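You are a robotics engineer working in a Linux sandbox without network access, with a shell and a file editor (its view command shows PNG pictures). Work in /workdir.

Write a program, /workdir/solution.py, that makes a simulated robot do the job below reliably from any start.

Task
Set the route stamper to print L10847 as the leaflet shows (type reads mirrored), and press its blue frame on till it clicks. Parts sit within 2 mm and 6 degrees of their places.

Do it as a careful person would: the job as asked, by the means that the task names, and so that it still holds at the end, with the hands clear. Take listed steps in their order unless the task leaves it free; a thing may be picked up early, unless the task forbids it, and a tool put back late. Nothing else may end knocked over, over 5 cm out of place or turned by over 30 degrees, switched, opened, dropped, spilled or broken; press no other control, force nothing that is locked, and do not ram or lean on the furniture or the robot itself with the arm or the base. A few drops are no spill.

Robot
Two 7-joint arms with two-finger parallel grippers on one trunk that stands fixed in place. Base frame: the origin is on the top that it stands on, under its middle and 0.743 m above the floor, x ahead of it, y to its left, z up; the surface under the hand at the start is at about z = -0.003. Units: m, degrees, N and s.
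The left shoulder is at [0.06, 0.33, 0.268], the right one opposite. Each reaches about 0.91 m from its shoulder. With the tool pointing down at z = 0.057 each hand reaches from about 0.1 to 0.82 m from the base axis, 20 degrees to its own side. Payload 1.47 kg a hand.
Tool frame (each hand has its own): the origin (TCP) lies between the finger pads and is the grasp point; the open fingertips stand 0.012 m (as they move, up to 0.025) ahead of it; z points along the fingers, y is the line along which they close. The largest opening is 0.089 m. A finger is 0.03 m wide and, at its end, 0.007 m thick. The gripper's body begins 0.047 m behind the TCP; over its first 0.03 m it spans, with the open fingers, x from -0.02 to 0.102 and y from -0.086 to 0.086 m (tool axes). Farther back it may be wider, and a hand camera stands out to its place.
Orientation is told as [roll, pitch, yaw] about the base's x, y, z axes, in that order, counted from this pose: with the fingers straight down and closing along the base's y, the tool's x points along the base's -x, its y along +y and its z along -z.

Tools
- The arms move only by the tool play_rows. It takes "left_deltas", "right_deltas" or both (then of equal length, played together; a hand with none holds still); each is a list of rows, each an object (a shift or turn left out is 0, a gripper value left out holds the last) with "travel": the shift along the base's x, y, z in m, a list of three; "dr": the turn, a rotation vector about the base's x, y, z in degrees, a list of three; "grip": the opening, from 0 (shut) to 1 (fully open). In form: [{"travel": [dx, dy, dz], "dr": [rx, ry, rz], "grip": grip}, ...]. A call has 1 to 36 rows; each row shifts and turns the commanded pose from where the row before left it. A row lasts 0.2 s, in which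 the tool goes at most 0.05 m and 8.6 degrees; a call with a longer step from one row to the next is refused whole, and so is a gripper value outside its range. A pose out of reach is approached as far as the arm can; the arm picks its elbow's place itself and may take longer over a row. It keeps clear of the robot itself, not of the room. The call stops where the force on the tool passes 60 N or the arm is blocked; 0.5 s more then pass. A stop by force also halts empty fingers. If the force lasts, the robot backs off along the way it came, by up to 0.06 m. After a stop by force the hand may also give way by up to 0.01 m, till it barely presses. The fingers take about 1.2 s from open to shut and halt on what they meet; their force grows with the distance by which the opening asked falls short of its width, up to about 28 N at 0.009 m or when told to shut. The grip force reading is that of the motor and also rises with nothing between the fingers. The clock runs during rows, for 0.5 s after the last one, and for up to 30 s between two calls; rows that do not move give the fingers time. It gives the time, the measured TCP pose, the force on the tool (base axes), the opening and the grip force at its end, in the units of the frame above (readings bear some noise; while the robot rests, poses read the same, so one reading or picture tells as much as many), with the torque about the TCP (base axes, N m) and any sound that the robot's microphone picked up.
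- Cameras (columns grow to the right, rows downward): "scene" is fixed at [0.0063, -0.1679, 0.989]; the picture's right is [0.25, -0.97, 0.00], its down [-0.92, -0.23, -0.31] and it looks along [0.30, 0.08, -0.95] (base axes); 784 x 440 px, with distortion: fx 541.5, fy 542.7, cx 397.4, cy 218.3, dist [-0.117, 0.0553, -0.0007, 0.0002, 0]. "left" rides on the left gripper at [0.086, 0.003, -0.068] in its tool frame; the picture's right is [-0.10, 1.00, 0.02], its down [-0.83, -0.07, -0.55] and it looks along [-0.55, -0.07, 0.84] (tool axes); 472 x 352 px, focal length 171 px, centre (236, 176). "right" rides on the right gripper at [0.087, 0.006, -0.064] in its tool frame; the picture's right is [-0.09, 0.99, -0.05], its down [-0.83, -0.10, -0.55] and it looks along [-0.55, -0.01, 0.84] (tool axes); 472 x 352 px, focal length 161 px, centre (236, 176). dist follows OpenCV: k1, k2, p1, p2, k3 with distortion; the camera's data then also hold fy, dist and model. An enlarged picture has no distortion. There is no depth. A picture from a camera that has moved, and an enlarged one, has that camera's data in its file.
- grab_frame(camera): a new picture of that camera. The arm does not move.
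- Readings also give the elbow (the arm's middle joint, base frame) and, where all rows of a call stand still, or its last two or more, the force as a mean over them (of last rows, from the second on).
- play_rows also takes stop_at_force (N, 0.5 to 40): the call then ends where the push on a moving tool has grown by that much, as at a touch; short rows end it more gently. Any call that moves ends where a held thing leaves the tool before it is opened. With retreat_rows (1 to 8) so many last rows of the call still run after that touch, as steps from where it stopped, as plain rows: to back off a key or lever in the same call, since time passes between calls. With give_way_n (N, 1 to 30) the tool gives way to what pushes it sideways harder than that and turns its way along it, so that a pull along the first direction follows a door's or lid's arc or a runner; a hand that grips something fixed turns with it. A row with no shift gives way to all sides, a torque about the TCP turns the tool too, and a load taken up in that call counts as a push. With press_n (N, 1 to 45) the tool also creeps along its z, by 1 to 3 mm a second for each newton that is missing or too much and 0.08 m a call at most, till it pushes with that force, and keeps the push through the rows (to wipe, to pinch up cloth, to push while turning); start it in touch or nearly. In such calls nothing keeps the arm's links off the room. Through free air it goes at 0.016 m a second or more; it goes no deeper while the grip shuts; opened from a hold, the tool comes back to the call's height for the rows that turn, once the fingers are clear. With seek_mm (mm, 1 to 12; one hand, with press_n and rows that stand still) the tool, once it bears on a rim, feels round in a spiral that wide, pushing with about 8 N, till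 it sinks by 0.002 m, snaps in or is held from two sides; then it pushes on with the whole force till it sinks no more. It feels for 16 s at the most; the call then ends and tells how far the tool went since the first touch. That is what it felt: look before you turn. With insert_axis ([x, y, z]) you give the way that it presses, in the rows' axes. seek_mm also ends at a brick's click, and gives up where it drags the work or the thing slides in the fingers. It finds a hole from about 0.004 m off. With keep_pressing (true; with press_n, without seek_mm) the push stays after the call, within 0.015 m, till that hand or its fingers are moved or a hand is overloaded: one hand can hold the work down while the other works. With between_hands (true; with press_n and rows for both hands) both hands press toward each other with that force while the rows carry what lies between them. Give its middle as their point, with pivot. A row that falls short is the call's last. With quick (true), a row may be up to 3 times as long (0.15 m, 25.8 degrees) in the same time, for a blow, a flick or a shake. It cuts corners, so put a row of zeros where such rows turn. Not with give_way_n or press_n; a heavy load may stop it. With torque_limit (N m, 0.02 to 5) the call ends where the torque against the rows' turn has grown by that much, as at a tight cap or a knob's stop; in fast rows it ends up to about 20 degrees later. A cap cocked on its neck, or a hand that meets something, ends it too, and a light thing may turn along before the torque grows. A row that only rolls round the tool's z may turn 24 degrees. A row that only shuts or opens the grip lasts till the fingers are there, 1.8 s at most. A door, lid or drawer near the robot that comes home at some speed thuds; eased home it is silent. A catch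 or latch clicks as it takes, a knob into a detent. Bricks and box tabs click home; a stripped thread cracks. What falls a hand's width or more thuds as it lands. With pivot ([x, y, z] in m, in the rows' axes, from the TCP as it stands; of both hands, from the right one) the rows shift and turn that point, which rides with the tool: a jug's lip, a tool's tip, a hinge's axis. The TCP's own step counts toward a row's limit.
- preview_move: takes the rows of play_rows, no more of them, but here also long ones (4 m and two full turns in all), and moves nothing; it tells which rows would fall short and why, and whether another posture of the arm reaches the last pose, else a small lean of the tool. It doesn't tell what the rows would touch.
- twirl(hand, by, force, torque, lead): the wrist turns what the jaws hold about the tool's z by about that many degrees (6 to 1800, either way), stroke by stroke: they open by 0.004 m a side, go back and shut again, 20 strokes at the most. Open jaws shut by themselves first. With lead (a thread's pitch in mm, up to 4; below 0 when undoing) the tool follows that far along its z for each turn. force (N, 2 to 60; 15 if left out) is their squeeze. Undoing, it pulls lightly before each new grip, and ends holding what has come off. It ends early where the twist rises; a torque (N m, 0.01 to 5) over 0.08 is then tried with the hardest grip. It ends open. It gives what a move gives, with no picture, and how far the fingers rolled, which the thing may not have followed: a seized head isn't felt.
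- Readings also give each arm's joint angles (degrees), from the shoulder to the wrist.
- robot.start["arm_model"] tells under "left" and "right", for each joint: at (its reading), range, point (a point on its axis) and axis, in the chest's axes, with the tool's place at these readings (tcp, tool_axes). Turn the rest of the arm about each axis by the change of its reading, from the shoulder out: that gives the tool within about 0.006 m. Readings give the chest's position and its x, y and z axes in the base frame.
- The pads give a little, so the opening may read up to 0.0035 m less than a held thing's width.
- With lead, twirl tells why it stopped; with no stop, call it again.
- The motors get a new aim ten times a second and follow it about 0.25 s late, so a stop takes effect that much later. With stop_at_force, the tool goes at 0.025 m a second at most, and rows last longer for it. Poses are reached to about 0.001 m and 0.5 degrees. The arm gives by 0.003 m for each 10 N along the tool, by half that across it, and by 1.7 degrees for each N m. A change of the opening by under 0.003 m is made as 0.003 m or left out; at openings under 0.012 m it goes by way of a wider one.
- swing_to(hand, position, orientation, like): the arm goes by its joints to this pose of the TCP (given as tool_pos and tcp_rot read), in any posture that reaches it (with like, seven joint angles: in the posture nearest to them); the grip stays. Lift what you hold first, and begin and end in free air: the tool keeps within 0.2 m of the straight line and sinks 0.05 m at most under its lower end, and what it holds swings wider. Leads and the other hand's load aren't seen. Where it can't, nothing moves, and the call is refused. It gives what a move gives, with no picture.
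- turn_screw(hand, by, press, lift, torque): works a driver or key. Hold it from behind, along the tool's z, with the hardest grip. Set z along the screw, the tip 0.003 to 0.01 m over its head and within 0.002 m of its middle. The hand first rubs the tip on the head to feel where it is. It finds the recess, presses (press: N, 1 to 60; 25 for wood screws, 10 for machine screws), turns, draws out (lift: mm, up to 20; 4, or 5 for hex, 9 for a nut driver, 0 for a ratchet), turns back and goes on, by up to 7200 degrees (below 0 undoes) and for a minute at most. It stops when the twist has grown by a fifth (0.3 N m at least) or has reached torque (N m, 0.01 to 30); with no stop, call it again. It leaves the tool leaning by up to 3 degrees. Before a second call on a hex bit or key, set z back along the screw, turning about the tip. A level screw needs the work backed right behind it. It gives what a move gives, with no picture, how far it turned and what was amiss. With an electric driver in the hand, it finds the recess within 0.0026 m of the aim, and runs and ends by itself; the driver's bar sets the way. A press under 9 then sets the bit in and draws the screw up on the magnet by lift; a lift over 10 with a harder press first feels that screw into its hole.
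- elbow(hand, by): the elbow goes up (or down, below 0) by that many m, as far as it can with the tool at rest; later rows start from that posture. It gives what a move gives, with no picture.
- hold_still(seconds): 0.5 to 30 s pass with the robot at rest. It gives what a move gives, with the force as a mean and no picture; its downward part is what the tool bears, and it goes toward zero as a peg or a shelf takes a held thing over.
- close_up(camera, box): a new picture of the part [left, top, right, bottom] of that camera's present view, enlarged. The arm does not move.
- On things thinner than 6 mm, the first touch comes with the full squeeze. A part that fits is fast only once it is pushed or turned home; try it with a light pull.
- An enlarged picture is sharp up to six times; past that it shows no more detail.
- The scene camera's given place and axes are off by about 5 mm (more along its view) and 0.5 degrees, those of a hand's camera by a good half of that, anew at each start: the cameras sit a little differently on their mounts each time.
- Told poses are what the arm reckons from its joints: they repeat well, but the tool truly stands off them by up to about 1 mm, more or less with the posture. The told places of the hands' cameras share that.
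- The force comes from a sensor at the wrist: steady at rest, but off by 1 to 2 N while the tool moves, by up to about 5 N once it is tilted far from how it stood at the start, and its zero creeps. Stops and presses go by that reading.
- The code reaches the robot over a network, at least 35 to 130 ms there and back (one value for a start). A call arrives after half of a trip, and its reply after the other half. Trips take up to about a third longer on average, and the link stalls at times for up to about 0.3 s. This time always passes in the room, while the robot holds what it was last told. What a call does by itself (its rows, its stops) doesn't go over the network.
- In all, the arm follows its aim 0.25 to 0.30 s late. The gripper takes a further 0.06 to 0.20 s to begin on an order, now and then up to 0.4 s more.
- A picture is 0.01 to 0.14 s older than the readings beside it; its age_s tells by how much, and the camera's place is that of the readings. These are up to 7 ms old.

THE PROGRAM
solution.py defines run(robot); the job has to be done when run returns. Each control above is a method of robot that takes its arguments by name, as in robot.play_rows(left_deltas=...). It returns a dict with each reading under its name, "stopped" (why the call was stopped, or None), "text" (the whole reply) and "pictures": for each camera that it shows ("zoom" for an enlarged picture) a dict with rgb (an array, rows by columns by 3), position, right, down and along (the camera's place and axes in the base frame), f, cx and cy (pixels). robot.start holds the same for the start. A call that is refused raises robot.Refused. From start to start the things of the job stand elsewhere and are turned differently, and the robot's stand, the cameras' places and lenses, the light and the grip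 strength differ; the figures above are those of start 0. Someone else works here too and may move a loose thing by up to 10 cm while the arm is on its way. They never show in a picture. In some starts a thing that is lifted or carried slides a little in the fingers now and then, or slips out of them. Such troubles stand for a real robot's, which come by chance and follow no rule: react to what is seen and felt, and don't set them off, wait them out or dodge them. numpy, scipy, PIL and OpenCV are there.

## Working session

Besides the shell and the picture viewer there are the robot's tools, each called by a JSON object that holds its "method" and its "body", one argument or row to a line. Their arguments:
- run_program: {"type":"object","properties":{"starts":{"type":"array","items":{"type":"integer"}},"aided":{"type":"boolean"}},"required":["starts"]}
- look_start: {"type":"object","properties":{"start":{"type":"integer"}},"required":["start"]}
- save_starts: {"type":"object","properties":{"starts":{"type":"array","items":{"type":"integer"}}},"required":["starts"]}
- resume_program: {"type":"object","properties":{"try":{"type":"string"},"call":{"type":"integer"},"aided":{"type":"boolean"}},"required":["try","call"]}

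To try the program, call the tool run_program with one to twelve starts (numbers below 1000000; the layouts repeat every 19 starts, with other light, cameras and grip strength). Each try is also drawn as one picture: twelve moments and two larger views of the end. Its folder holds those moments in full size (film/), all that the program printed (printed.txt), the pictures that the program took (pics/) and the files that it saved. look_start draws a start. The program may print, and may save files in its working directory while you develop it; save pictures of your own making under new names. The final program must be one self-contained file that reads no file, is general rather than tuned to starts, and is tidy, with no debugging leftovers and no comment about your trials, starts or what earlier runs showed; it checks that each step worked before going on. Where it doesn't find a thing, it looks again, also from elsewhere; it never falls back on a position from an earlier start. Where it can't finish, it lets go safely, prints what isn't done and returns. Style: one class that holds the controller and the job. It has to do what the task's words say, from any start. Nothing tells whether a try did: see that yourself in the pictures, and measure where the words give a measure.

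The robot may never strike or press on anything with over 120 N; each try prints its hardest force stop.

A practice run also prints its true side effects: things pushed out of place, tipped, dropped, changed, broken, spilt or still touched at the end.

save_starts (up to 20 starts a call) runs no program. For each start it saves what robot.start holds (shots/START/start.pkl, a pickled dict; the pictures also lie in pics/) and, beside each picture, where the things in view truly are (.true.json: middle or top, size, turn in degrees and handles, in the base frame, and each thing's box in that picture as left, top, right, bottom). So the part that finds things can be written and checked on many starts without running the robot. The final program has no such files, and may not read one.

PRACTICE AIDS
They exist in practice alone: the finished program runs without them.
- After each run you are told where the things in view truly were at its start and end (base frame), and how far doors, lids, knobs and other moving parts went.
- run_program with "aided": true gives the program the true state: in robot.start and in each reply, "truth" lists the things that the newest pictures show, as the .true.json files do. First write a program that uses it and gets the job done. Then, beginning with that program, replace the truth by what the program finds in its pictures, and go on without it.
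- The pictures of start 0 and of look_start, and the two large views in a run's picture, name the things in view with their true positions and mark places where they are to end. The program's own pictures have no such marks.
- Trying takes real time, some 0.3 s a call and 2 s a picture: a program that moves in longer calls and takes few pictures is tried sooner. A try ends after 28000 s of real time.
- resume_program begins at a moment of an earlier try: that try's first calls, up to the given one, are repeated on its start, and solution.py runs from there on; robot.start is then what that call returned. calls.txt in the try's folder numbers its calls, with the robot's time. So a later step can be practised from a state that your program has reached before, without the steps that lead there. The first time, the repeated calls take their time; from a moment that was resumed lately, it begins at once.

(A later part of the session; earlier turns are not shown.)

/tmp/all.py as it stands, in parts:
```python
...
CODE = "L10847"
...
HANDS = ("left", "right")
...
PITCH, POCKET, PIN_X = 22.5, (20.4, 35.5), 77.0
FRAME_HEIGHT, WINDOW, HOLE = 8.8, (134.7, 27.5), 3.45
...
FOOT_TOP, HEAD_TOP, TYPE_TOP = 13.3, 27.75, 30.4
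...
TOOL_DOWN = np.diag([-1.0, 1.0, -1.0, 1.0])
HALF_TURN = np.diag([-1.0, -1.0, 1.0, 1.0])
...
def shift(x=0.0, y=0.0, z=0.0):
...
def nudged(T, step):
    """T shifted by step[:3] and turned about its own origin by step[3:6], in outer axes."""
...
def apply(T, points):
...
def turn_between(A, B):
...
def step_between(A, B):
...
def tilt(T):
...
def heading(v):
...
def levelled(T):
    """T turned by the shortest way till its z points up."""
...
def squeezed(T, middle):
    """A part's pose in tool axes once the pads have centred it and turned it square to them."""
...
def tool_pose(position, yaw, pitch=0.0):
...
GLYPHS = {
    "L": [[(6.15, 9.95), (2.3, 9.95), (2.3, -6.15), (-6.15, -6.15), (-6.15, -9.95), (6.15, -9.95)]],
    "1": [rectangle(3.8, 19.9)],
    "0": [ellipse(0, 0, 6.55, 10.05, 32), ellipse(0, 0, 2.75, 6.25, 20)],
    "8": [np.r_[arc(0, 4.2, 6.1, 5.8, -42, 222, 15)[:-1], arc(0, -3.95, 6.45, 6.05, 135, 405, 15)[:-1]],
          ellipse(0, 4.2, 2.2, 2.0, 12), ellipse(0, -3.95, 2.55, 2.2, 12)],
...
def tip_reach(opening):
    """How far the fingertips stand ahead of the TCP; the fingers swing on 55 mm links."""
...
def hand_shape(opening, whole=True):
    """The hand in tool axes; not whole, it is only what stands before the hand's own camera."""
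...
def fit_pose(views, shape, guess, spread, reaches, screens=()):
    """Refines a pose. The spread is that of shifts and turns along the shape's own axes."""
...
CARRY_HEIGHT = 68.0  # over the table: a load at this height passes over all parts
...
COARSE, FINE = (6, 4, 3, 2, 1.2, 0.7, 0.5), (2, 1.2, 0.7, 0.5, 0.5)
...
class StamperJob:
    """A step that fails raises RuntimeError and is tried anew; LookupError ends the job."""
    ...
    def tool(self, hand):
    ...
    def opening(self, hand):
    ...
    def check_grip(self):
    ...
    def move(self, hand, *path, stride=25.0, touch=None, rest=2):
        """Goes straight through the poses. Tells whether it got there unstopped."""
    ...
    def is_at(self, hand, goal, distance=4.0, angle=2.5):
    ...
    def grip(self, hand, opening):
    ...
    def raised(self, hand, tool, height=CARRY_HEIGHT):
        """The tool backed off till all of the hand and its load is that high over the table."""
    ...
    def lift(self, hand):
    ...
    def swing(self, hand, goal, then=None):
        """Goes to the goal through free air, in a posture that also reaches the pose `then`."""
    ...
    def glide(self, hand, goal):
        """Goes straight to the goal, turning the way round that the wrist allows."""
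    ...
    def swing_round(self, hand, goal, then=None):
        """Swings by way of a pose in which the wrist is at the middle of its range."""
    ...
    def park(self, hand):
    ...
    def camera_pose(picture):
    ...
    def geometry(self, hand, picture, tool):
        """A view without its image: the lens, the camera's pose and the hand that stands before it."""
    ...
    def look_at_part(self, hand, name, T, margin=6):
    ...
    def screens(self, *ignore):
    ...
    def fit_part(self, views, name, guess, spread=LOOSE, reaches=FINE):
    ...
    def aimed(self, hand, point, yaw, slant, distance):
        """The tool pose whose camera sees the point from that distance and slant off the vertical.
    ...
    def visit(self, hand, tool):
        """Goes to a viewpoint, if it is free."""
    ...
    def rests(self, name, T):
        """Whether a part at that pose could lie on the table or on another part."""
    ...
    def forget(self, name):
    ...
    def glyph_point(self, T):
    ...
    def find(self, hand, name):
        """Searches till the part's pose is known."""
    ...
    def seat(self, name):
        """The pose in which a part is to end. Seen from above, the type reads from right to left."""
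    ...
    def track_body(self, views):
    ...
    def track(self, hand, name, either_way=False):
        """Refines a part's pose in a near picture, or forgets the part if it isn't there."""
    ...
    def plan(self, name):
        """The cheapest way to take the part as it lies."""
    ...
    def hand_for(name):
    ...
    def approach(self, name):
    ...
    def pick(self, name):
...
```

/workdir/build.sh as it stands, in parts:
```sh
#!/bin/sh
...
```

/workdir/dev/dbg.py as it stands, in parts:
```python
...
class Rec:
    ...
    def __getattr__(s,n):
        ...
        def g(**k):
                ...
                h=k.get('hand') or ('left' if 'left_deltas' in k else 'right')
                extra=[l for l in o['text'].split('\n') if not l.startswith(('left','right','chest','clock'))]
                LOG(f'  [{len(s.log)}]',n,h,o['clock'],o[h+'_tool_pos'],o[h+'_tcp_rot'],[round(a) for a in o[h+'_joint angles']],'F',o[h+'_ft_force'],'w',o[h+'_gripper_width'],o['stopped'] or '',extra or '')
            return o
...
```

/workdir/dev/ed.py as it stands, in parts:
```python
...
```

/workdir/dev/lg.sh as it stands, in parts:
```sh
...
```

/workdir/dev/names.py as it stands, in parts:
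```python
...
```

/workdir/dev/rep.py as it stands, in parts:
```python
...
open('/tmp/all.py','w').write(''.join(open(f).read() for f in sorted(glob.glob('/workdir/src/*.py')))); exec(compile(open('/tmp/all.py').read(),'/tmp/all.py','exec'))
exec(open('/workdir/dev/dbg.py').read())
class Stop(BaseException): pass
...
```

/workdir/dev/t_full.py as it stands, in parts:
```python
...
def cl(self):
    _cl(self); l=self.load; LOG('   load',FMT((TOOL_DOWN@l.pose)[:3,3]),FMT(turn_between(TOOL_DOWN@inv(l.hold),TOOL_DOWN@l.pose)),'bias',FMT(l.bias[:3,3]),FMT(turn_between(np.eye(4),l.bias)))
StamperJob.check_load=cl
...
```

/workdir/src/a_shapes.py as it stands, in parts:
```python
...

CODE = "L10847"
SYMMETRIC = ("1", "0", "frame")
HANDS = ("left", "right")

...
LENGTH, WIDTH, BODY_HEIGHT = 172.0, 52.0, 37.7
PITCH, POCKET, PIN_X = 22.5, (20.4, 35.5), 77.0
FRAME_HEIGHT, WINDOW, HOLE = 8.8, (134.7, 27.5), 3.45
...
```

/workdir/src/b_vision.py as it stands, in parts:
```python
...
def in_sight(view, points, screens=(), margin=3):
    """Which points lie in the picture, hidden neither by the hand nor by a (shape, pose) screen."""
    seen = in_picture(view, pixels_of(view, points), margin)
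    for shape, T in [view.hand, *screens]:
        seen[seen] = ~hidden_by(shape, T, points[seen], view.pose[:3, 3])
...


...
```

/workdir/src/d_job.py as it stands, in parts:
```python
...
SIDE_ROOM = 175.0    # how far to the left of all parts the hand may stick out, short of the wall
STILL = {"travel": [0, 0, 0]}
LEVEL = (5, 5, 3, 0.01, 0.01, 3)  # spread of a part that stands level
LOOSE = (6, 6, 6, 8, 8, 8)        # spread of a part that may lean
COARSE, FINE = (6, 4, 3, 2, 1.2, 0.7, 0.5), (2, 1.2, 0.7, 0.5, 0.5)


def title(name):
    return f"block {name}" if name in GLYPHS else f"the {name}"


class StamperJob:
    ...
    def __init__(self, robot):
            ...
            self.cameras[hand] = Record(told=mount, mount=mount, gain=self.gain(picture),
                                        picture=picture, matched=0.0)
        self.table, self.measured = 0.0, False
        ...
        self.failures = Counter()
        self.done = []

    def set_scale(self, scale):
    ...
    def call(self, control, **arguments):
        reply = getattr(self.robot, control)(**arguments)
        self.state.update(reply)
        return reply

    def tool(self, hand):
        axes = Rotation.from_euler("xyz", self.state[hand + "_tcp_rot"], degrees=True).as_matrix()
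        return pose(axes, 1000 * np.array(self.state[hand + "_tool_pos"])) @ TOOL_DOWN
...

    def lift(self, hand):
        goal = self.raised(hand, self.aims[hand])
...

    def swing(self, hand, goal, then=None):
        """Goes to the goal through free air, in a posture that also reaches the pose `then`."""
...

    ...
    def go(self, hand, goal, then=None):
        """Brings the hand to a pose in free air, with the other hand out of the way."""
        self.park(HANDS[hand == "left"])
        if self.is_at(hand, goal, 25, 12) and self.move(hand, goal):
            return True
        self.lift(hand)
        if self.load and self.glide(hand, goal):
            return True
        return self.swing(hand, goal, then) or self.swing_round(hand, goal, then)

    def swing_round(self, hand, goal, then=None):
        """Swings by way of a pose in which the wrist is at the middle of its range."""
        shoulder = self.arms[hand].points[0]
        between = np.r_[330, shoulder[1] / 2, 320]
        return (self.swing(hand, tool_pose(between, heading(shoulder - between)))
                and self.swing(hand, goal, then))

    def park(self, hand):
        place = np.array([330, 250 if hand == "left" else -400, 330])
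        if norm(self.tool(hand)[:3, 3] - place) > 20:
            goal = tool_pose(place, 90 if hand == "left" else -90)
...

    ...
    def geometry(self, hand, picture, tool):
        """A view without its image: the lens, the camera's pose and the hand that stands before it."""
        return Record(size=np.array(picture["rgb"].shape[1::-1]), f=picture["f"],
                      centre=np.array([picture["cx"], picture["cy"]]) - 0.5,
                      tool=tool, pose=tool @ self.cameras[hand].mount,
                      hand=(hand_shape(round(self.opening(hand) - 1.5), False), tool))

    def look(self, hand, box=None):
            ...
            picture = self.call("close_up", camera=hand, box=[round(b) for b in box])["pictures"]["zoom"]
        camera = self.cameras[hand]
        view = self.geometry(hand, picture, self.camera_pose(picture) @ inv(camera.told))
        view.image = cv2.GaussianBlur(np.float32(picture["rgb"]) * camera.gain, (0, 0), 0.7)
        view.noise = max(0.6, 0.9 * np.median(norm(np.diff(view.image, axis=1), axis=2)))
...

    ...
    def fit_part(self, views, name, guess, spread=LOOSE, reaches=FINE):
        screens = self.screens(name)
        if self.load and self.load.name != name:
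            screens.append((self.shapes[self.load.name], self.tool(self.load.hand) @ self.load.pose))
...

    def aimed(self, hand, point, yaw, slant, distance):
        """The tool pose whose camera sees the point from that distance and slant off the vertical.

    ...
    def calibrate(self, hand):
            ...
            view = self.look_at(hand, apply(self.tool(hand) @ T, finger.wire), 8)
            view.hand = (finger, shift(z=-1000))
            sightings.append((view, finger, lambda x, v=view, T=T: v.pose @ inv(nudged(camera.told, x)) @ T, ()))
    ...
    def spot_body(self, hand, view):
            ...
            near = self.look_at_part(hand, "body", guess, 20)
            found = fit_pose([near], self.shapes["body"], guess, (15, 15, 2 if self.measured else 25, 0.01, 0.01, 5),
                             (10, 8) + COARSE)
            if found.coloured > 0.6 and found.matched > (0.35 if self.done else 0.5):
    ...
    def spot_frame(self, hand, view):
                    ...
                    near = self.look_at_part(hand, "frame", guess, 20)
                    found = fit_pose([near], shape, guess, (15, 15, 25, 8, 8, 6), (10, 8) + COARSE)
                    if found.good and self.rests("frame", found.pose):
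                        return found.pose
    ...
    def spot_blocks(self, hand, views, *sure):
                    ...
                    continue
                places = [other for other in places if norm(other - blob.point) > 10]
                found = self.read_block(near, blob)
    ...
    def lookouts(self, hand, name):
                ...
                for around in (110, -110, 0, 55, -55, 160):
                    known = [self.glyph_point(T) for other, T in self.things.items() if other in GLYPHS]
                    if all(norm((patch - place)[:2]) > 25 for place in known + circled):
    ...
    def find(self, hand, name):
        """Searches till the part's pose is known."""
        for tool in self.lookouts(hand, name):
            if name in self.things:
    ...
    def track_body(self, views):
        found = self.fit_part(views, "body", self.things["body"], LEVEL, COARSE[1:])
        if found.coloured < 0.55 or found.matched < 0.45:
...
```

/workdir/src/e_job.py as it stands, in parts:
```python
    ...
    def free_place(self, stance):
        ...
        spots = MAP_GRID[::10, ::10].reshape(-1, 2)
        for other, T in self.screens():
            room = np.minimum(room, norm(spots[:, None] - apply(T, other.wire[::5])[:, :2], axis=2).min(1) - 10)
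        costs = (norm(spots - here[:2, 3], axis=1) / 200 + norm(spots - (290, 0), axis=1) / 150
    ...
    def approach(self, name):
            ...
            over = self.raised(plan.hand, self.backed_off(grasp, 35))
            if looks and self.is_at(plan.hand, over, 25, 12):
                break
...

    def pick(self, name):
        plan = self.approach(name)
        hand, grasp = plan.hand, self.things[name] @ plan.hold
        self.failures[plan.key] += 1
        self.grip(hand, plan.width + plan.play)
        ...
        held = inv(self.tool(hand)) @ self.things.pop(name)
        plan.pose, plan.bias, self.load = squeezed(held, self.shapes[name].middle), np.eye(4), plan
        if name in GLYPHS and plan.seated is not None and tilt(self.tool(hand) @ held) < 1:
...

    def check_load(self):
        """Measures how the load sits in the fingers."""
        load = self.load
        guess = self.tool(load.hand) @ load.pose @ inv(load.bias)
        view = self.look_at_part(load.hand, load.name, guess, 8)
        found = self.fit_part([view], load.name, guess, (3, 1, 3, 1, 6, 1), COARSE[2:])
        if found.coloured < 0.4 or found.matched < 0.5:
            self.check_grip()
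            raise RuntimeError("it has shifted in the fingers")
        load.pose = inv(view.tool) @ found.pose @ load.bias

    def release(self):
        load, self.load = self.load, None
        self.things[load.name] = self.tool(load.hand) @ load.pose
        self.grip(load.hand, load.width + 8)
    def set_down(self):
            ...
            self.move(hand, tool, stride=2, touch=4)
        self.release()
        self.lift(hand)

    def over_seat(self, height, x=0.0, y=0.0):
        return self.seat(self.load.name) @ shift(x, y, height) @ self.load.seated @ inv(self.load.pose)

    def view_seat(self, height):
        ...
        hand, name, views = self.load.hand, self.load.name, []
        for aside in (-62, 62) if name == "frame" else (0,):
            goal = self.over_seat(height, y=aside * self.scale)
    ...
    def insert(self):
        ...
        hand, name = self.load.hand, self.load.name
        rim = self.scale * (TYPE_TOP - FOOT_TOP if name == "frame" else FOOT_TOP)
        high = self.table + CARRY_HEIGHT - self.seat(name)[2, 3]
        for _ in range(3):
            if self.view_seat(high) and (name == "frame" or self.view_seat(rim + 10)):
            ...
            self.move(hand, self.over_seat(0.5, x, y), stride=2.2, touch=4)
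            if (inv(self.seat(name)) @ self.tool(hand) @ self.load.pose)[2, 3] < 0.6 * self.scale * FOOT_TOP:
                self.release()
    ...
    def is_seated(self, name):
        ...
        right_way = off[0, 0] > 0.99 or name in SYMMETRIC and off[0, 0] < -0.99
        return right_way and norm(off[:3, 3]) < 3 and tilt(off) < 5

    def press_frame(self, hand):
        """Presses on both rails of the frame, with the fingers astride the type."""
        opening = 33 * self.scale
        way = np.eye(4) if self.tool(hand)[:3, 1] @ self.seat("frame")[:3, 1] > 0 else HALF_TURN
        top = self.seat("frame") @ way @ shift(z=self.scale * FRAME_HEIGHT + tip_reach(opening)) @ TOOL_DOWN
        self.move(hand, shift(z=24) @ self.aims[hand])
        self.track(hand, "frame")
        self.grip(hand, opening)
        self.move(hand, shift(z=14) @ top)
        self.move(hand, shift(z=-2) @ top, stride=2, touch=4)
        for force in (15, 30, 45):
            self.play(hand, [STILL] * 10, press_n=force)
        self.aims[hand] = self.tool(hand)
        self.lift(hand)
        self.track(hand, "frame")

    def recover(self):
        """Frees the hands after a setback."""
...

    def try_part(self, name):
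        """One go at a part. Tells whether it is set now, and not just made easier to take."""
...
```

```bash
cd /workdir && cat > /tmp/e.py <<'E'
exec(open('/workdir/dev/ed.py').read())
rep('''    """Which points lie in the picture, hidden neither by the hand nor by a (shape, pose) screen."""''',
    '''    """Which points lie in the picture, not hidden by the hand, its load or a (shape, pose) screen."""''')
rep("for shape, T in [view.hand, *screens]:","for shape, T in [*view.hand, *view.load, *screens]:")
rep('''        """A view without its image: the lens, the camera's pose and the hand that stands before it."""
''','''        """A view without its image: the lens, the camera's pose and what rides before the camera."""
        load = self.load
''')
rep('''hand=(hand_shape(round(self.opening(hand) - 1.5), False), tool))''',
'''hand=[(hand_shape(round(self.opening(hand) - 1.5), False), tool)],
                      load=[(self.shapes[load.name], tool @ load.pose)] if load and load.hand == hand else [])''')
rep("view.hand = (finger, shift(z=-1000))","view.hand = []")
cut("        screens = self.screens(name)\n        if self.load and","\n    def aimed",
"        return fit_pose(views, self.shapes[name], guess, spread, reaches, self.screens(name))\n")
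rep('''        camera = self.cameras[hand]
        view = self.geometry(hand, picture, self.camera_pose(picture) @ inv(camera.told))
''','''        camera, place = self.cameras[hand], self.camera_pose(picture)
        camera.looks += 1  # a running mean takes out the noise of the tool's readings
        camera.told = nudged(camera.told, step_between(camera.told, inv(self.tool(hand)) @ place) / camera.looks)
        view = self.geometry(hand, picture, place @ inv(camera.told))
''')
rep("picture=picture, matched=0.0)","picture=picture, matched=0.0, looks=0)")
cut("        plan.pose, plan.bias, self.load =","        self.lift(hand)\n\n    def check_load","        plan.pose, self.load = squeezed(held, self.shapes[name].middle), plan\n")
cut("    def check_load(self):","    def release(self):",'''    def check_load(self):
        """Measures how the load sits in the fingers. A block counts as turned only if it clearly is."""
        load = self.load
        view = self.look_at_part(load.hand, load.name, self.tool(load.hand) @ load.pose, 8)
        view.load, guess = [], view.tool @ load.pose
        found = self.fit_part([view], load.name, guess, (3, 1, 3, 1, 6, 1), COARSE[2:])
        if load.name in GLYPHS and norm(turn_between(guess, found.pose)) < 3:
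            found = self.fit_part([view], load.name, guess, (3, 3, 3, 0.01, 0.01, 0.01), COARSE[2:])
        if found.coloured < 0.4 or found.matched < 0.5:
            self.check_grip()
            raise RuntimeError("it has shifted in the fingers")
        load.pose = inv(view.tool) @ found.pose

''')
rep('''        """Searches till the part's pose is known."""
''','''        """Searches till the part's pose is known; with the other hand, if this one is loaded."""
        if self.load:
            hand = other(self.load.hand)
''')
rep('''self.park(HANDS[hand == "left"])''','''self.park(other(hand))''')
rep('''def title(name):''','''def other(hand):
    return HANDS[hand == "left"]


def title(name):''')
rep("places = [other for other in places if norm(other - blob.point) > 10]","places = [rest for rest in places if norm(rest - blob.point) > 10]")
rep("known = [self.glyph_point(T) for other, T in self.things.items() if other in GLYPHS]","known = [self.glyph_point(T) for thing, T in self.things.items() if thing in GLYPHS]")
rep('''        for other, T in self.screens():
            room = np.minimum(room, norm(spots[:, None] - apply(T, other.wire[::5])[:, :2], axis=2).min(1) - 10)''',
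'''        for thing, T in self.screens():
            room = np.minimum(room, norm(spots[:, None] - apply(T, thing.wire[::5])[:, :2], axis=2).min(1) - 10)''')
rep("for aside in (-62, 62) if","for aside in (-72, 72) if")
rep("if self.is_at(hand, goal, 25, 12) and self.move(hand, goal):","if self.is_at(hand, goal, *NEARBY) and self.move(hand, goal):")
rep("if looks and self.is_at(plan.hand, over, 25, 12):","if looks and self.is_at(plan.hand, over, *NEARBY):")
rep('''STILL = {''','''NEARBY = (25.0, 7.0)  # a way and a turn that need no planning
STILL = {''')
cut("    def swing_round(self","    def park(self",'''    def swing_round(self, hand, goal, then=None):
        """Swings by way of a pose near the shoulder, where the wrist can turn and flip freely."""
        shoulder = self.arms[hand].points[0]
        place = np.r_[330, 0.6 * shoulder[1], 200]
        hub = tool_pose(place, heading(shoulder - place))
        if not self.swing(hand, hub) and self.glide(hand, hub):
            self.swing(hand, hub)
        return self.is_at(hand, hub) and self.swing(hand, goal, then)

''')
save()
E
python3 /tmp/e.py && python3 - <<'E'
s=open('/workdir/dev/t_full.py').read()
s=s.replace(""",'bias',FMT(l.bias[:3,3]),FMT(turn_between(np.eye(4),l.bias)))""",")")
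open('/workdir/dev/t_full.py','w').write(s)
E
./build.sh
```

```text
(no output)
```

{"method": "run_program", "body": {
  "starts": [3],
  "aided": true
}}

```text
start 3: the program ran to its end; ended at 430 s after 336 calls; force stops 0; side effects: none; picture: runs/013_start3/film.png
truly, at the start (base frame, m): route stamper body middle [0.325, -0.055, 0.019], turned -95.0 degrees; figure four type block middle [0.215, 0.224, 0.02], turned 148.0 degrees; figure zero type block middle [0.226, 0.084, 0.02], turned 16.0 degrees; figure seven type block middle [0.299, 0.241, 0.02], turned 83.0 degrees; figure one type block middle [0.317, 0.174, 0.02], turned 90.0 degrees; letter l type block middle [0.4, 0.251, 0.02], turned 52.0 degrees; figure eight type block middle [0.414, 0.117, 0.02], turned -64.0 degrees; blue locking frame middle [0.324, -0.272, 0.018], turned -88.0 degrees; figure three type block middle [0.384, 0.187, 0.02], turned -81.0 degrees; type board middle [0.308, 0.176, 0.001], turned -81.0 degrees; route stamper leaflet middle [0.566, 0.02, 0.129], turned -81.0 degrees; figure six type block middle [0.317, 0.123, 0.02], turned -84.0 degrees; letter h type block middle [0.233, 0.164, 0.02], turned -81.0 degrees; frame rest middle [0.324, -0.272, 0.005], turned -88.0 degrees
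truly, at the end (base frame, m): route stamper body middle [0.193, -0.047, 0.019], turned -31.0 degrees; figure four type block middle [0.165, -0.031, 0.035], turned -31.0 degrees; figure zero type block middle [0.203, -0.054, 0.035], turned 149.0 degrees; figure seven type block middle [0.146, -0.02, 0.035], turned -31.0 degrees; figure one type block middle [0.222, -0.065, 0.035], turned -31.0 degrees; letter l type block middle [0.241, -0.076, 0.035], turned -31.0 degrees; figure eight type block middle [0.184, -0.042, 0.035], turned -31.0 degrees; blue locking frame middle [0.193, -0.047, 0.039], turned -31.0 degrees; letter h type block middle [0.233, 0.164, 0.02], turned -81.0 degrees; figure six type block middle [0.317, 0.123, 0.02], turned -84.0 degrees; type board middle [0.308, 0.176, 0.001], turned -81.0 degrees; figure three type block middle [0.384, 0.187, 0.02], turned -81.0 degrees; frame rest middle [0.324, -0.272, 0.005], turned -88.0 degrees; route stamper leaflet middle [0.566, 0.02, 0.129], turned -81.0 degrees
Setback with the frame: it is not where it was seen.
Stopped: the body is not to be found. Not set: the frame.
```

```bash
cd /workdir && n=$(grep -n "try_part 7" runs/013_start3/log.txt | cut -d: -f1); W=250 dev/lg.sh 013 $n $((n+48)); grep SEAT runs/013_start3/log.txt
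```

```text
try_part 7 -> True
 [192] rows left 225.2 [0.3306,0.0034,0.146] [0.0,0.1,-95.3] [-40,-34,84,131,40,60,105] F [0.5,0.2,-0.6] w 0.0324 
 [193] swing left 229.9 [0.33,0.2496,0.33] [0.0,0.2,89.8] [-14,-42,20,133,14,87,-90] F [0.3,0.2,-0.6] w 0.0324 
 [194] swing right 231.2 [0.301,-0.3179,0.2639] [0.1,7.7,-62.8] [-2,-45,-1,148,6,81,-121] F [0.1,0.0,-0.4] w 0.0324 
spot_frame right -> (325.6,-272.0,13.3) yaw -87.6 tilt 7.5
plan frame -> {hold:(0.0,0.0,24.0) yaw 0.0 tilt 180.0 width:50.85 cost:2.19 hand:right name:frame}
 [197] swing right 237.1 [0.3081,-0.273,0.1483] [-7.4,0.2,92.4] [-4,-50,20,170,18,52,88] F [0.1,-0.1,-0.5] w 0.0324 
 [198] rows right 238.8 [0.315,-0.2725,0.0917] [-7.4,0.1,92.5] [-4,-37,24,174,22,35,87] F [0.4,0.0,-0.5] w 0.0324 
fit frame -> {(324.0,-272.5,12.8) yaw -87.4 tilt 0.3 c:0.85 m:0.85}
fit frame -> {(324.0,-272.6,12.9) yaw -87.4 tilt 0.0 c:0.83 m:0.83}
plan frame -> {hold:(0.0,0.0,24.0) yaw 180.0 tilt 180.0 width:50.85 cost:0.99 hand:right name:frame}
 [201] rows right 240.6 [0.3078,-0.2727,0.1484] [-7.5,0.1,92.4] [-4,-50,20,170,18,52,88] F [0.4,-0.1,-0.2] w 0.0324 
 [202] swing right 244.7 [0.3238,-0.272,0.1461] [0.2,0.0,-87.4] [13,-35,-1,162,-1,53,-80] F [0.2,-0.1,-0.3] w 0.0324 
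 [203] rows right 246.4 [0.3238,-0.2727,0.0891] [0.0,0.0,-87.5] [13,-26,-1,167,-1,39,-80] F [-0.1,0.0,-0.3] w 0.0324 
fit frame -> {(324.3,-272.4,13.5) yaw -87.5 tilt 0.4 c:0.70 m:0.70}
fit frame -> {(324.3,-272.4,13.6) yaw -87.5 tilt 0.0 c:0.69 m:0.69}
plan frame -> {hold:(0.0,0.0,24.0) yaw 180.0 tilt 180.0 width:50.85 cost:0.98 hand:right name:frame}
 [206] rows right 249.0 [0.3238,-0.2727,0.0892] [0.0,0.0,-87.5] [13,-26,-1,167,-1,39,-80] F [-0.2,0.1,0.1] w 0.0615 
 [207] rows right 250.3 [0.324,-0.2724,0.0849] [0.0,0.0,-87.5] [13,-25,-1,167,-1,38,-80] F [-0.1,0.1,-0.3] w 0.0615 
 [208] rows right 253.7 [0.3243,-0.2728,0.0378] [0.0,0.0,-87.5] [14,-13,-2,169,-1,24,-80] F [0.4,0.1,-0.3] w 0.0615 
fit frame -> {(324.0,-272.7,13.7) yaw -87.5 tilt 0.2 c:0.81 m:0.81}
fit frame -> {(324.0,-272.7,13.7) yaw -87.5 tilt 0.0 c:0.80 m:0.80}
 [210] rows right 255.8 [0.3244,-0.2728,0.038] [0.0,0.0,-87.5] [14,-13,-1,169,-1,24,-80] F [0.3,0.0,-0.2] w 0.0507 
 [211] rows right 257.3 [0.3243,-0.2728,0.0895] [0.0,0.0,-87.5] [14,-26,-2,167,-1,39,-80] F [0.4,0.0,-0.9] w 0.0507 
 [212] rows right 260.4 [0.2549,-0.0506,0.089] [0.0,-0.1,-95.4] [30,-11,26,154,8,37,-36] F [0.0,-0.2,-0.8] w 0.0507 
glide right -> True
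 [214] rows right 262.8 [0.3953,-0.0647,0.0888] [0.0,-0.1,-95.4] [21,5,17,136,-3,39,-44] F [-0.1,-0.2,-0.8] w 0.0507 
glide right -> True
fit frame -> {(395.2,-64.8,64.9) yaw -95.2 tilt 0.5 c:0.86 m:0.86}
 load [-0.2,0.01,-24.26] [0.49,0.08,0.19]
fit body -> {(325.5,-58.6,33.7) yaw -95.3 tilt 0.0 c:0.66 m:0.58}
view_seat -> True
 [217] rows right 264.6 [0.3256,-0.0592,0.079] [-0.5,0.0,-95.6] [24,-2,21,146,2,35,-40] F [0.3,-0.1,-0.9] w 0.0507 
 [218] rows right 267.7 [0.326,-0.0588,0.0593] [-0.3,0.0,-95.6] [24,2,21,147,-1,31,-38] F [0.3,0.0,1.6] w 0.0507 
 [219] rows right 269.5 [0.3259,-0.0588,0.0584] [-0.3,0.0,-95.6] [24,2,21,147,-1,31,-38] F [0.2,-0.1,-0.8] w 0.0591 
 [220] rows right 270.8 [0.3255,-0.0586,0.0828] [-0.3,0.0,-95.6] [24,-2,21,146,2,36,-40] F [0.0,-0.1,-0.6] w 0.0591 
fit frame -> {(326.0,-58.5,34.8) yaw -95.4 tilt 0.2 c:0.76 m:0.76}
fit frame -> {(326.0,-58.5,34.8) yaw -95.4 tilt 0.0 c:0.74 m:0.74}
 [222] rows right 273.1 [0.3255,-0.0587,0.0827] [-0.3,0.0,-95.6] [24,-2,21,146,2,36,-40] F [0.0,0.0,-0.5] w 0.0321 
 [223] rows right 274.4 [0.3249,-0.0587,0.0801] [0.1,-0.1,-95.6] [24,-2,21,147,1,35,-40] F [-0.1,0.0,-0.3] w 0.0321 
 [224] rows right 276.6 [0.3254,-0.0587,0.0679] [0.1,-0.1,-95.6] [24,0,21,147,0,33,-39] F [0.4,-0.3,0.6] w 0.0321 stopped in row 8 (right hand): the force on the tool changed by as much as was asked; the commanded pose now lies on the row's line,as f
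 [225] rows right 279.3 [0.328,-0.0557,0.0678] [0.3,0.2,-95.6] [24,1,21,147,-1,32,-38] F [0.1,-1.0,14.9] w 0.0333 
 [226] rows right 282.0 [0.3299,-0.0531,0.0679] [0.5,0.3,-95.5] [24,1,21,146,-1,32,-38] F [-3.4,-1.0,29.1] w 0.03 
 [227] rows right 285.4 [0.3332,-0.0504,0.0671] [1.3,0.5,-95.6] [24,2,21,146,-2,31,-37] F [-3.6,-1.2,45.8] w 0.0339 
 [228] rows right 286.4 [0.3321,-0.0513,0.0684] [0.9,-0.2,-95.5] [24,2,22,146,-3,33,-36] F [0.3,-0.8,2.3] w 0.03 stopped in row 2 (right hand): the held thing left the tool; the commanded pose is now the measured one ['stopped in row 2 (right hand): 
fit frame -> {(331.9,-57.1,40.2) yaw -94.1 tilt 6.6 c:0.39 m:0.39}
fit frame -> {(332.6,-57.7,34.9) yaw -95.2 tilt 3.2 c:0.43 m:0.43}
forget frame -> None
PRINT Setback with the frame: it is not where it was seen.
   SEAT L [0.46, -0.0, 0.3] [-0.0, 0.0, -0.33]
   SEAT 1 [-0.45, 0.13, 0.69] [-0.0, 0.01, -0.24]
   SEAT 0 [-0.74, 0.17, 0.36] [-0.0, 0.01, 0.04]
   SEAT 8 [0.31, 0.58, 0.11] [-0.0, 0.01, 0.12]
   SEAT 4 [0.27, 0.34, 0.14] [-0.0, 0.01, 0.09]
   SEAT 7 [0.94, -0.31, -0.47] [-0.0, 0.01, 0.35]
```

View /workdir/runs/013_start3/film.png

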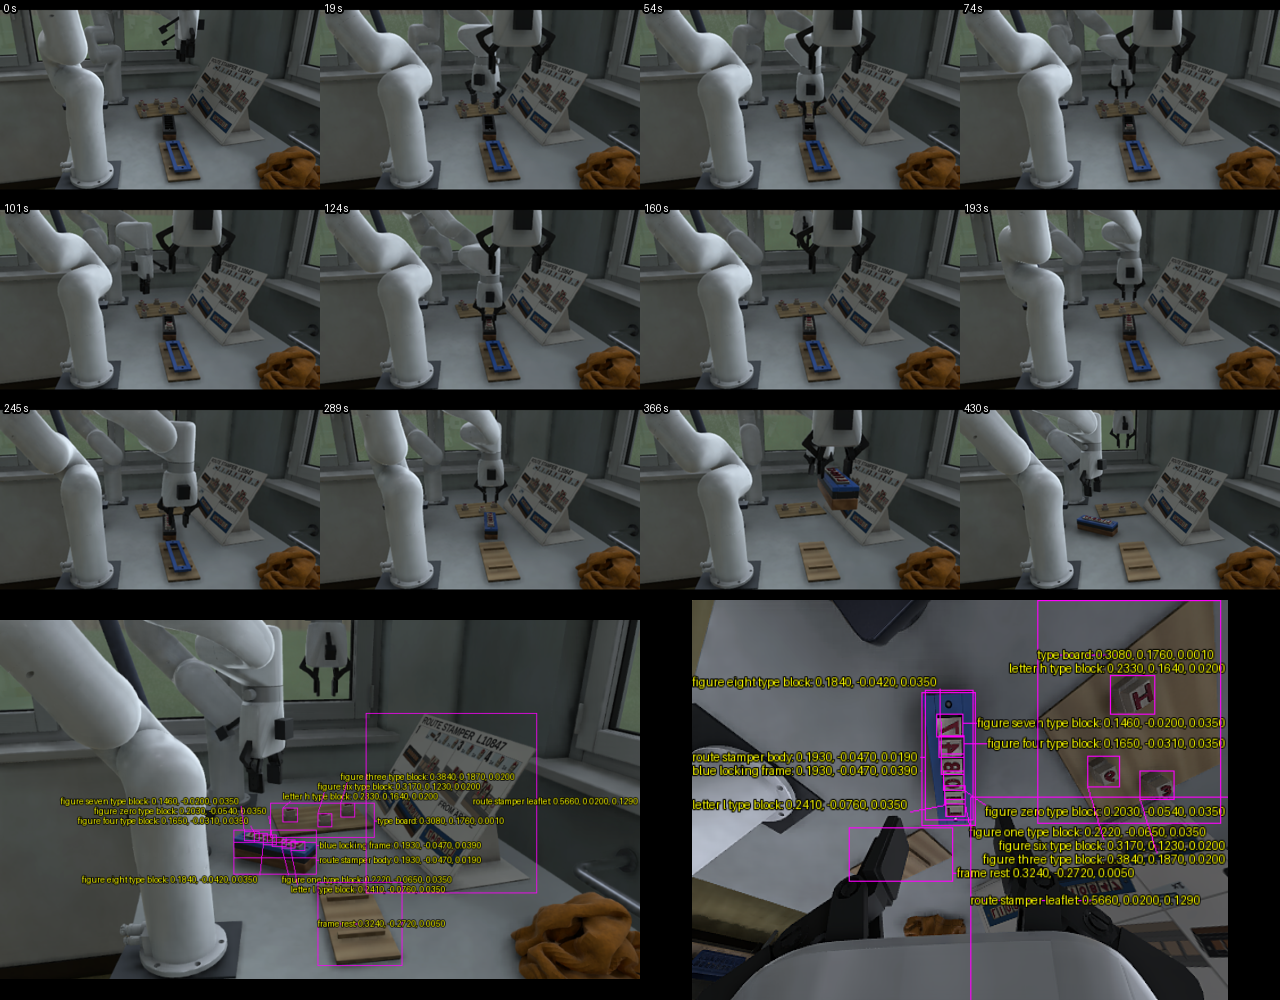

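```bash
cd /workdir && cat > /tmp/a.py <<'E'
exec(open('dev/rep.py').read())
r=Replay('runs/013_start3')
base=set(r.log[221][2])
for i,(n,k,o) in enumerate(r.log):
    if isinstance(o,dict) and n in('play_rows','swing_to','hold_still'):
        ex={a:o[a] for a in o if a not in base}
        if ex or 'click' in o['text'] or 'sound' in o['text']: print(i+1,n,str(ex)[:300])
for i in (223,226): print(r.log[i][2]['text'].split('right_tool_pos')[0][:330],'...',r.log[i][2]['text'].split('right_tool_pos')[1])
print(r.log[227][2]['stopped'])
E
python3 /tmp/a.py; ls runs/013_start3/pics | sed -n '1,400p' | grep png | tr '\n' ' ' | cut -c1-200; sed -n 215,232p runs/013_start3/calls.txt | cut -c1-150
```

```text
17 play_rows {"left joints allow a turn about the tool's z of": [60.0, -300.0]}
20 play_rows {"left joints allow a turn about the tool's z of": [60.0, -290.0]}
22 play_rows {"left joints allow a turn about the tool's z of": [300.0, -60.0]}
25 play_rows {"left joints allow a turn about the tool's z of": [330.0, -60.0]}
42 play_rows {"left joints allow a turn about the tool's z of": [60.0, -330.0]}
46 play_rows {"left joints allow a turn about the tool's z of": [60.0, -330.0]}
47 play_rows {"left joints allow a turn about the tool's z of": [60.0, -330.0]}
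48 play_rows {"left joints allow a turn about the tool's z of": [60.0, -290.0]}
50 play_rows {"left joints allow a turn about the tool's z of": [60.0, -290.0]}
51 play_rows {"left joints allow a turn about the tool's z of": [60.0, -300.0]}
52 play_rows {"left joints allow a turn about the tool's z of": [360.0, -30.0]}
56 play_rows {"left joints allow a turn about the tool's z of": [360.0, -30.0]}
60 play_rows {"left joints allow a turn about the tool's z of": [360.0, -30.0]}
61 play_rows {"left joints allow a turn about the tool's z of": [360.0, -30.0]}
62 play_rows {"left joints allow a turn about the tool's z of": [360.0, -30.0]}
63 play_rows {"left joints allow a turn about the tool's z of": [360.0, -30.0]}
65 play_rows {"left joints allow a turn about the tool's z of": [360.0, -30.0]}
67 play_rows {"left joints allow a turn about the tool's z of": [120.0, -280.0]}
71 play_rows {"left joints allow a turn about the tool's z of": [120.0, -280.0]}
72 play_rows {"left joints allow a turn about the tool's z of": [120.0, -280.0]}
73 play_rows {"left joints allow a turn about the tool's z of": [120.0, -280.0]}
75 play_rows {"left joints allow a turn about the tool's z of": [120.0, -280.0]}
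76 play_rows {"left joints allow a turn about the tool's z of": [120.0, -280.0]}
77 play_rows {"left joints allow a turn about the tool's z of": [360.0, -20.0]}
81 play_rows {"left joints allow a turn about the tool's z of": [360.0, -20.0]}
85 play_rows {"left joints allow a turn about the tool's z of": [360.0, -20.0]}
86 play_rows {"left joints allow a turn about the tool's z of": [360.0, -20.0]}
87 play_rows {"left joints allow a turn about the tool's z of": [360.0, -20.0]}
88 play_rows {"left joints allow a turn about the tool's z of": [360.0, -20.0]}
90 play_rows {"left joints allow a turn about the tool's z of": [360.0, -30.0]}
92 play_rows {"left joints allow a turn about the tool's z of": [250.0, -150.0]}
96 play_rows {"left joints allow a turn about the tool's z of": [250.0, -150.0]}
97 play_rows {"left joints allow a turn about the tool's z of": [250.0, -150.0]}
98 play_rows {"left joints allow a turn about the tool's z of": [240.0, -150.0]}
100 play_rows {"left joints allow a turn about the tool's z of": [240.0, -150.0]}
101 play_rows {"left joints allow a turn about the tool's z of": [290.0, -150.0]}
102 play_rows {"left joints allow a turn about the tool's z of": [310.0, -70.0]}
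106 play_rows {"left joints allow a turn about the tool's z of": [310.0, -70.0]}
110 play_rows {"left joints allow a turn about the tool's z of": [310.0, -70.0]}
111 play_rows {"left joints allow a turn about the tool's z of": [310.0, -70.0]}
112 play_rows {"left joints allow a turn about the tool's z of": [310.0, -70.0]}
113 play_rows {"left joints allow a turn about the tool's z of": [310.0, -70.0]}
115 play_rows {"left joints allow a turn about the tool's z of": [310.0, -70.0]}
117 play_rows {"left joints allow a turn about the tool's z of": [320.0, -20.0]}
121 play_rows {"left joints allow a turn about the tool's z of": [320.0, -20.0]}
122 play_rows {"left joints allow a turn about the tool's z of": [320.0, -30.0]}
123 play_rows {"left joints allow a turn about the tool's z of": [330.0, -30.0]}
125 play_rows {"left joints allow a turn about the tool's z of": [330.0, -30.0]}
126 play_rows {"left joints allow a turn about the tool's z of": [320.0, -20.0]}
127 play_rows {"left joints allow a turn about the tool's z of": [320.0, -30.0]}
131 play_rows {"left joints allow a turn about the tool's z of": [350.0, -30.0]}
135 play_rows {"left joints allow a turn about the tool's z of": [350.0, -30.0]}
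136 play_rows {"left joints allow a turn about the tool's z of": [350.0, -40.0]}
137 play_rows {"left joints allow a turn about the tool's z of": [350.0, -40.0]}
138 play_rows {"left joints allow a turn about the tool's z of": [350.0, -30.0]}
140 play_rows {"left joints allow a turn about the tool's z of": [310.0, -30.0]}
169 play_rows {"left joints allow a turn about the tool's z of": [140.0, -240.0]}
173 play_rows {"left joints allow a turn about the tool's z of": [140.0, -240.0]}
174 play_rows {"left joints allow a turn about the tool's z of": [150.0, -280.0]}
175 play_rows {"left joints allow a turn about the tool's z of": [140.0, -170.0]}
177 play_rows {"left joints allow a turn about the tool's z of": [140.0, -170.0]}
178 play_rows {"left joints allow a turn about the tool's z of": [150.0, -300.0]}
179 play_rows {"left joints allow a turn about the tool's z of": [300.0, -80.0]}
183 play_rows {"left joints allow a turn about the tool's z of": [300.0, -80.0]}
187 play_rows {"left joints allow a turn about the tool's z of": [300.0, -80.0]}
188 play_rows {"left joints allow a turn about the tool's z of": [300.0, -80.0]}
189 play_rows {"left joints allow a turn about the tool's z of": [300.0, -80.0]}
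190 play_rows {"left joints allow a turn about the tool's z of": [300.0, -80.0]}
192 play_rows {"left joints allow a turn about the tool's z of": [300.0, -80.0]}
224 play_rows {'heard': 'snap', 'stopped in row 8 (right hand)': "the force on the tool changed by as much as was asked; the commanded pose now lies on the row's line, as far along as the tool got"}
228 play_rows {'stopped in row 2 (right hand)': 'the held thing left the tool; the commanded pose is now the measured one'}
255 play_rows {"left joints allow a turn about the tool's z of": [60.0, -290.0]}
260 play_rows {"left joints allow a turn about the tool's z of": [250.0, -90.0]}
265 play_rows {"left joints allow a turn about the tool's z of": [200.0, -170.0]}
267 play_rows {"left joints allow a turn about the tool's z of": [70.0, -360.0]}
270 play_rows {"left joints allow a turn about the tool's z of": [60.0, -290.0]}
274 play_rows {'left hand out of reach, approached as far as the arm can': 'row 9 (row 9: the arm is stretched; short by 0.019 m and 1.0 degrees)', "left joints allow a turn about the tool's z of": [70.0, -290.0]}
277 play_rows {"left joints allow a turn about the tool's z of": [140.0, -340.0]}
281 play_rows {"left joints allow a turn about the tool's z of": [140.0, -280.0]}
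285 play_rows {"left joints allow a turn about the tool's z of": [250.0, -120.0]}
290 play_rows {"left joints allow a turn about the tool's z of": [300.0, -70.0]}
295 play_rows {"left joints allow a turn about the tool's z of": [330.0, -160.0]}
299 play_rows {"left joints allow a turn about the tool's z of": [200.0, -170.0]}
302 play_rows {'left hand out of reach, approached as far as the arm can': 'row 3 (row 3: the arm is stretched; short by 0.024 m and 1.0 degrees)', "left joints allow a turn about the tool's z of": [180.0, -170.0]}
305 play_rows {"left joints allow a turn about the tool's z of": [170.0, -170.0]}
310 play_rows {"left joints allow a turn about the tool's z of": [180.0, -220.0]}
315 play_rows {"left joints allow a turn about the tool's z of": [30.0, -360.0]}
318 play_rows {"left joints allow a turn about the tool's z of": [30.0, -330.0]}
323 play_rows {"left joints allow a turn about the tool's z of": [110.0, -310.0]}
331 play_rows {'stopped in row 8 (right hand)': "the force on the tool changed by as much as was asked; the commanded pose now lies on the row's line, as far along as the tool got"}
335 play_rows {"left joints allow a turn about the tool's z of": [190.0, -280.0]}
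clock: 276.6
left_tool_pos: [0.3299, 0.2505, 0.3301]
left_tcp_rot: [0.0, 0.1, 90.1]
left_ft_force: [0.5, 0.2, -0.4]
left_ft_torque: [-0.03, 0.09, 0.0]
left_gripper_width: 0.0324
left_grasp_force: 0.1
left_joint angles: [-14.2, -42.3, 20.4, 133.2, 13.7, 87.3, -89.4]
left_elbow: [-0.091, 0.2731, 0.518]
 ... : [0.3254, -0.0587, 0.0679]
right_tcp_rot: [0.1, -0.1, -95.6]
right_ft_force: [0.4, -0.3, 0.6]
right_ft_torque: [0.06, 0.07, 0.01]
right_gripper_width: 0.0321
right_grasp_force: 0.0
right_joint angles: [24.3, 0.1, 21.3, 147.1, -0.3, 32.8, -38.6]
right_elbow: [0.097, -0.292, 0.5611]
right joints allow a turn about the tool's z of: [210.0, -130.0]
chest position: [0.0, 0.0001, 0.268]
chest axes: [[1.0, 0.0, 0.0], [0.0, 1.0, 0.0], [0.0, 0.0, 1.0]]
heard: snap
stopped in row 8 (right hand): the force on the tool changed by as much as was asked; the commanded pose now lies on the row's line, as far along as the tool got
clock: 285.4
left_tool_pos: [0.3298, 0.2505, 0.3302]
left_tcp_rot: [0.0, 0.1, 90.1]
left_ft_force: [0.4, 0.2, -0.3]
left_mean force: [0.53, 0.2, -0.32]
left_ft_torque: [-0.03, 0.08, 0.0]
left_gripper_width: 0.0324
left_grasp_force: 0.1
left_joint angles: [-14.2, -42.3, 20.4, 133.2, 13.7, 87.3, -89.4]
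left_elbow: [-0.091, 0.2731, ... : [0.3332, -0.0504, 0.0671]
right_tcp_rot: [1.3, 0.5, -95.6]
right_ft_force: [-3.6, -1.2, 45.8]
right_mean force: [-3.84, -2.08, 43.55]
right_ft_torque: [-0.53, 0.15, -0.08]
right_gripper_width: 0.0339
right_grasp_force: 9.4
right_joint angles: [24.4, 1.7, 21.4, 145.9, -2.4, 31.3, -36.6]
right_elbow: [0.1047, -0.2892, 0.5591]
right joints allow a turn about the tool's z of: [210.0, -140.0]
chest position: [-0.0001, 0.0001, 0.268]
chest axes: [[1.0, 0.0, 0.0005], [0.0, 1.0, -0.0001], [-0.0005, 0.0001, 1.0]]
stopped in row 2 (right hand): the held thing left the tool; the commanded pose is now the measured one
000_left.png 000_right.png 000_scene.png 001_left.png 002_right.png 003_zoom.png 004_zoom.png 005_zoom.png 006_zoom.png 007_left.png 008_right.png 012_left.png 013_zoom.png 016_zoom.png 021_zoom.png 0
215 262.9 s close_up
216 263.1 s close_up
217 264.6 s play_rows
218 267.7 s play_rows
219 269.5 s play_rows
220 270.8 s play_rows
221 271.0 s close_up
222 273.1 s play_rows
223 274.4 s play_rows
224 276.6 s play_rows
225 279.3 s play_rows
226 282.0 s play_rows
227 285.4 s play_rows
228 286.4 s play_rows
229 286.6 s close_up
230 287.7 s play_rows
231 289.0 s play_rows
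232 291.4 s swing_to
```

```bash
cd /workdir
cat > /tmp/e.py <<'E'
exec(open('/workdir/dev/ed.py').read())
rep('''CODE = "L10847"
''','''CODE = "L10847"
STEPS = (*CODE, "frame")
''')
rep("PITCH, POCKET, PIN_X = 22.5, (20.4, 35.5), 77.0","PITCH, POCKET, PIN_X, PIN_HEIGHT = 22.5, (20.4, 35.5), 77.0, 7.4")
rep('''        self.done = []
''','''        self.done = set()
        self.clicked = False
''')
rep('''        self.state.update(reply)
        return reply
''','''        self.state.update(reply)
        if self.done >= set(CODE) and any(sound in str(reply.get("heard")) for sound in ("snap", "click")):
            self.clicked = True
        return reply
''')
cut("    def lift(self, hand):","    def swing(self",'''    def lift(self, hand, height=CARRY_HEIGHT):
        goal = self.raised(hand, self.aims[hand], height)
        if not any(self.is_at(hand, goal) or self.move(hand, goal, stride=15, rest=0) for _ in range(3)):
            raise RuntimeError("the hand does not come free")

''')
cut("                    found = fit_pose([near], shape, guess, (15, 15, 25, 8, 8, 6)","                    if found.good and self.rests(\"frame\"",
'''                    level, loose = (fit_pose([near], shape, guess, (15, 15, 25, lean, lean, 6), WIDE)
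                                    for lean in (0.01, 8))
                    found = level if level.matched > loose.matched - 0.06 else loose
''')
rep('''0.01, 0.01, 5),
                             (10, 8) + COARSE)''','''0.01, 0.01, 5), WIDE)''')
rep('''COARSE, FINE = (6, 4, 3, 2, 1.2, 0.7, 0.5), (2, 1.2, 0.7, 0.5, 0.5)
''','''FINE = (2, 1.2, 0.7, 0.5, 0.5)    # reaches of an edge fit
COARSE, WIDE = (4, 3) + FINE[:-1], (10, 8, 6, 4, 3) + FINE[:-1]
''')
for f in FILES: FILES[f]=FILES[f].replace("COARSE[1:]","COARSE").replace("COARSE[2:]","COARSE[1:]")
rep('''        rim = self.scale * (TYPE_TOP - FOOT_TOP if name == "frame" else FOOT_TOP)
''','''        rim = self.scale * (TYPE_TOP - FOOT_TOP if name == "frame" else FOOT_TOP)
        caught = self.scale * 0.6 * (PIN_HEIGHT if name == "frame" else FOOT_TOP)
''')
rep("[2, 3] < 0.6 * self.scale * FOOT_TOP:","[2, 3] < caught or self.clicked:")
rep('''                self.release()
                return
''','''                self.release()
                self.things[name] = self.seat(name)
                self.lift(hand)
                return
''')
rep("return right_way and norm(off[:3, 3]) < 3 and tilt(off) < 5","return right_way and norm(off[:2, 3]) < 5 and abs(off[2, 3]) < 3.5 and tilt(off) < 5")
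cut("    def press_frame(self","    def recover(self",'''    def press_frame(self, hand):
        """Presses ever harder on both rails of the frame, the fingers astride the type, till it clicks."""
        opening, frame = self.scale * (WINDOW[1] + 6), levelled(self.things["frame"])
        way = np.eye(4) if self.tool(hand)[:3, 1] @ frame[:3, 1] > 0 else HALF_TURN
        self.grip(hand, opening)
        for x, force in ((0, 12), (0, 25), (0, 40), (-50, 30), (50, 30)):
            top = frame @ way @ shift(x, 0, self.scale * FRAME_HEIGHT + tip_reach(opening)) @ TOOL_DOWN
            if self.move(hand, shift(z=14) @ top):
                self.move(hand, shift(z=-18) @ top, stride=1.5, touch=force)
                self.move(hand, shift(z=14) @ top, stride=8)
            if self.clicked:
                break
        self.lift(hand)
        if not self.clicked:
            raise RuntimeError("it did not click")

''')
cut("    def try_part(self",None,'''    def proofread(self, hand):
        """Checks from above that every block still sits in its pocket. One that doesn't is set anew."""
        place = self.things["body"][:3, 3]
        if not any(self.visit(hand, self.aimed(hand, place, yaw, 10, 180)) for yaw in (110, -110, 20, 150)):
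            raise RuntimeError("the arm does not get over the body")
        if not self.track_body([self.look_at_part(hand, "body", self.things["body"])]):
            raise RuntimeError("the body is not where it was seen")
        for name in CODE:
            self.done.remove(name)
            self.track(hand, name)
            if not self.is_seated(name):
                raise RuntimeError(f"{title(name)} has left its pocket")
            self.done.add(name)

    def try_part(self, name):
        """One go at a part. Tells whether it is set now, and not just made easier to take."""
        self.recover()
        self.find(self.hand_for(name), "body")
        if name == "frame" and not self.proofed:
            self.proofread(self.hand_for(name))
            self.proofed = True
        self.find(self.hand_for(name), name)
        plan = self.approach(name)
        if not self.is_seated(name):
            self.pick(plan)
            if plan.seated is None:
                self.set_down()
                self.forget(name)
                return False
            self.insert()
            self.track(plan.hand, name)
            if not self.is_seated(name):
                raise RuntimeError("it does not sit in its seat")
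        if name == "frame":
            self.press_frame(plan.hand)
        return True

    def set_parts(self):
        tries = Counter()
        while not self.clicked:
            name = next(name for name in STEPS if name not in self.done)
            tries[name] += 1
            if tries[name] > 10:
                raise LookupError(f"{title(name)} could not be set")
            try:
                if self.try_part(name):
                    self.done.add(name)
            except (RuntimeError, self.robot.Refused) as setback:
                print(f"Setback with {title(name)}: {setback}.")

    def withdraw(self):
        """Lets go of any load and takes both hands clear."""
        for _ in range(3):
            try:
                self.recover()
                for hand in HANDS:
                    self.lift(hand, 160)
                return
            except (RuntimeError, self.robot.Refused) as setback:
                print(f"Setback in withdrawing: {setback}.")

    def run(self):
        try:
            self.survey()
            self.set_parts()
            print(f"The stamper is set to print {CODE} and its frame has clicked on.")
        except (LookupError, RuntimeError, self.robot.Refused) as trouble:
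            missing = [title(name) for name in STEPS if name not in self.done]
            print(f"Stopped: {trouble}. Not set: {', '.join(missing)}.")
        self.withdraw()


def run(robot):
    StamperJob(robot).run()
''')
rep("        self.clicked = False\n","        self.proofed = self.clicked = False\n")
rep('''    def pick(self, name):
        plan = self.approach(name)
        hand, grasp = plan.hand, self.things[name] @ plan.hold
''','''    def pick(self, plan):
        hand, name = plan.hand, plan.name
        grasp = self.things[name] @ plan.hold
''')
save()
E
python3 /tmp/e.py && python3 - <<'E'
s=open('/workdir/dev/dbg.py').read()
s=s.replace("if not l.startswith(('left','right','chest','clock'))]","if not l.startswith(('left_','right_','left joints','right joints','chest','clock','stopped'))]").replace("o['stopped'] or '',extra or ''","(o['stopped'] or '')[:75],extra or ''")
open('/workdir/dev/dbg.py','w').write(s)
E
./build.sh
```

```text
(no output)
```

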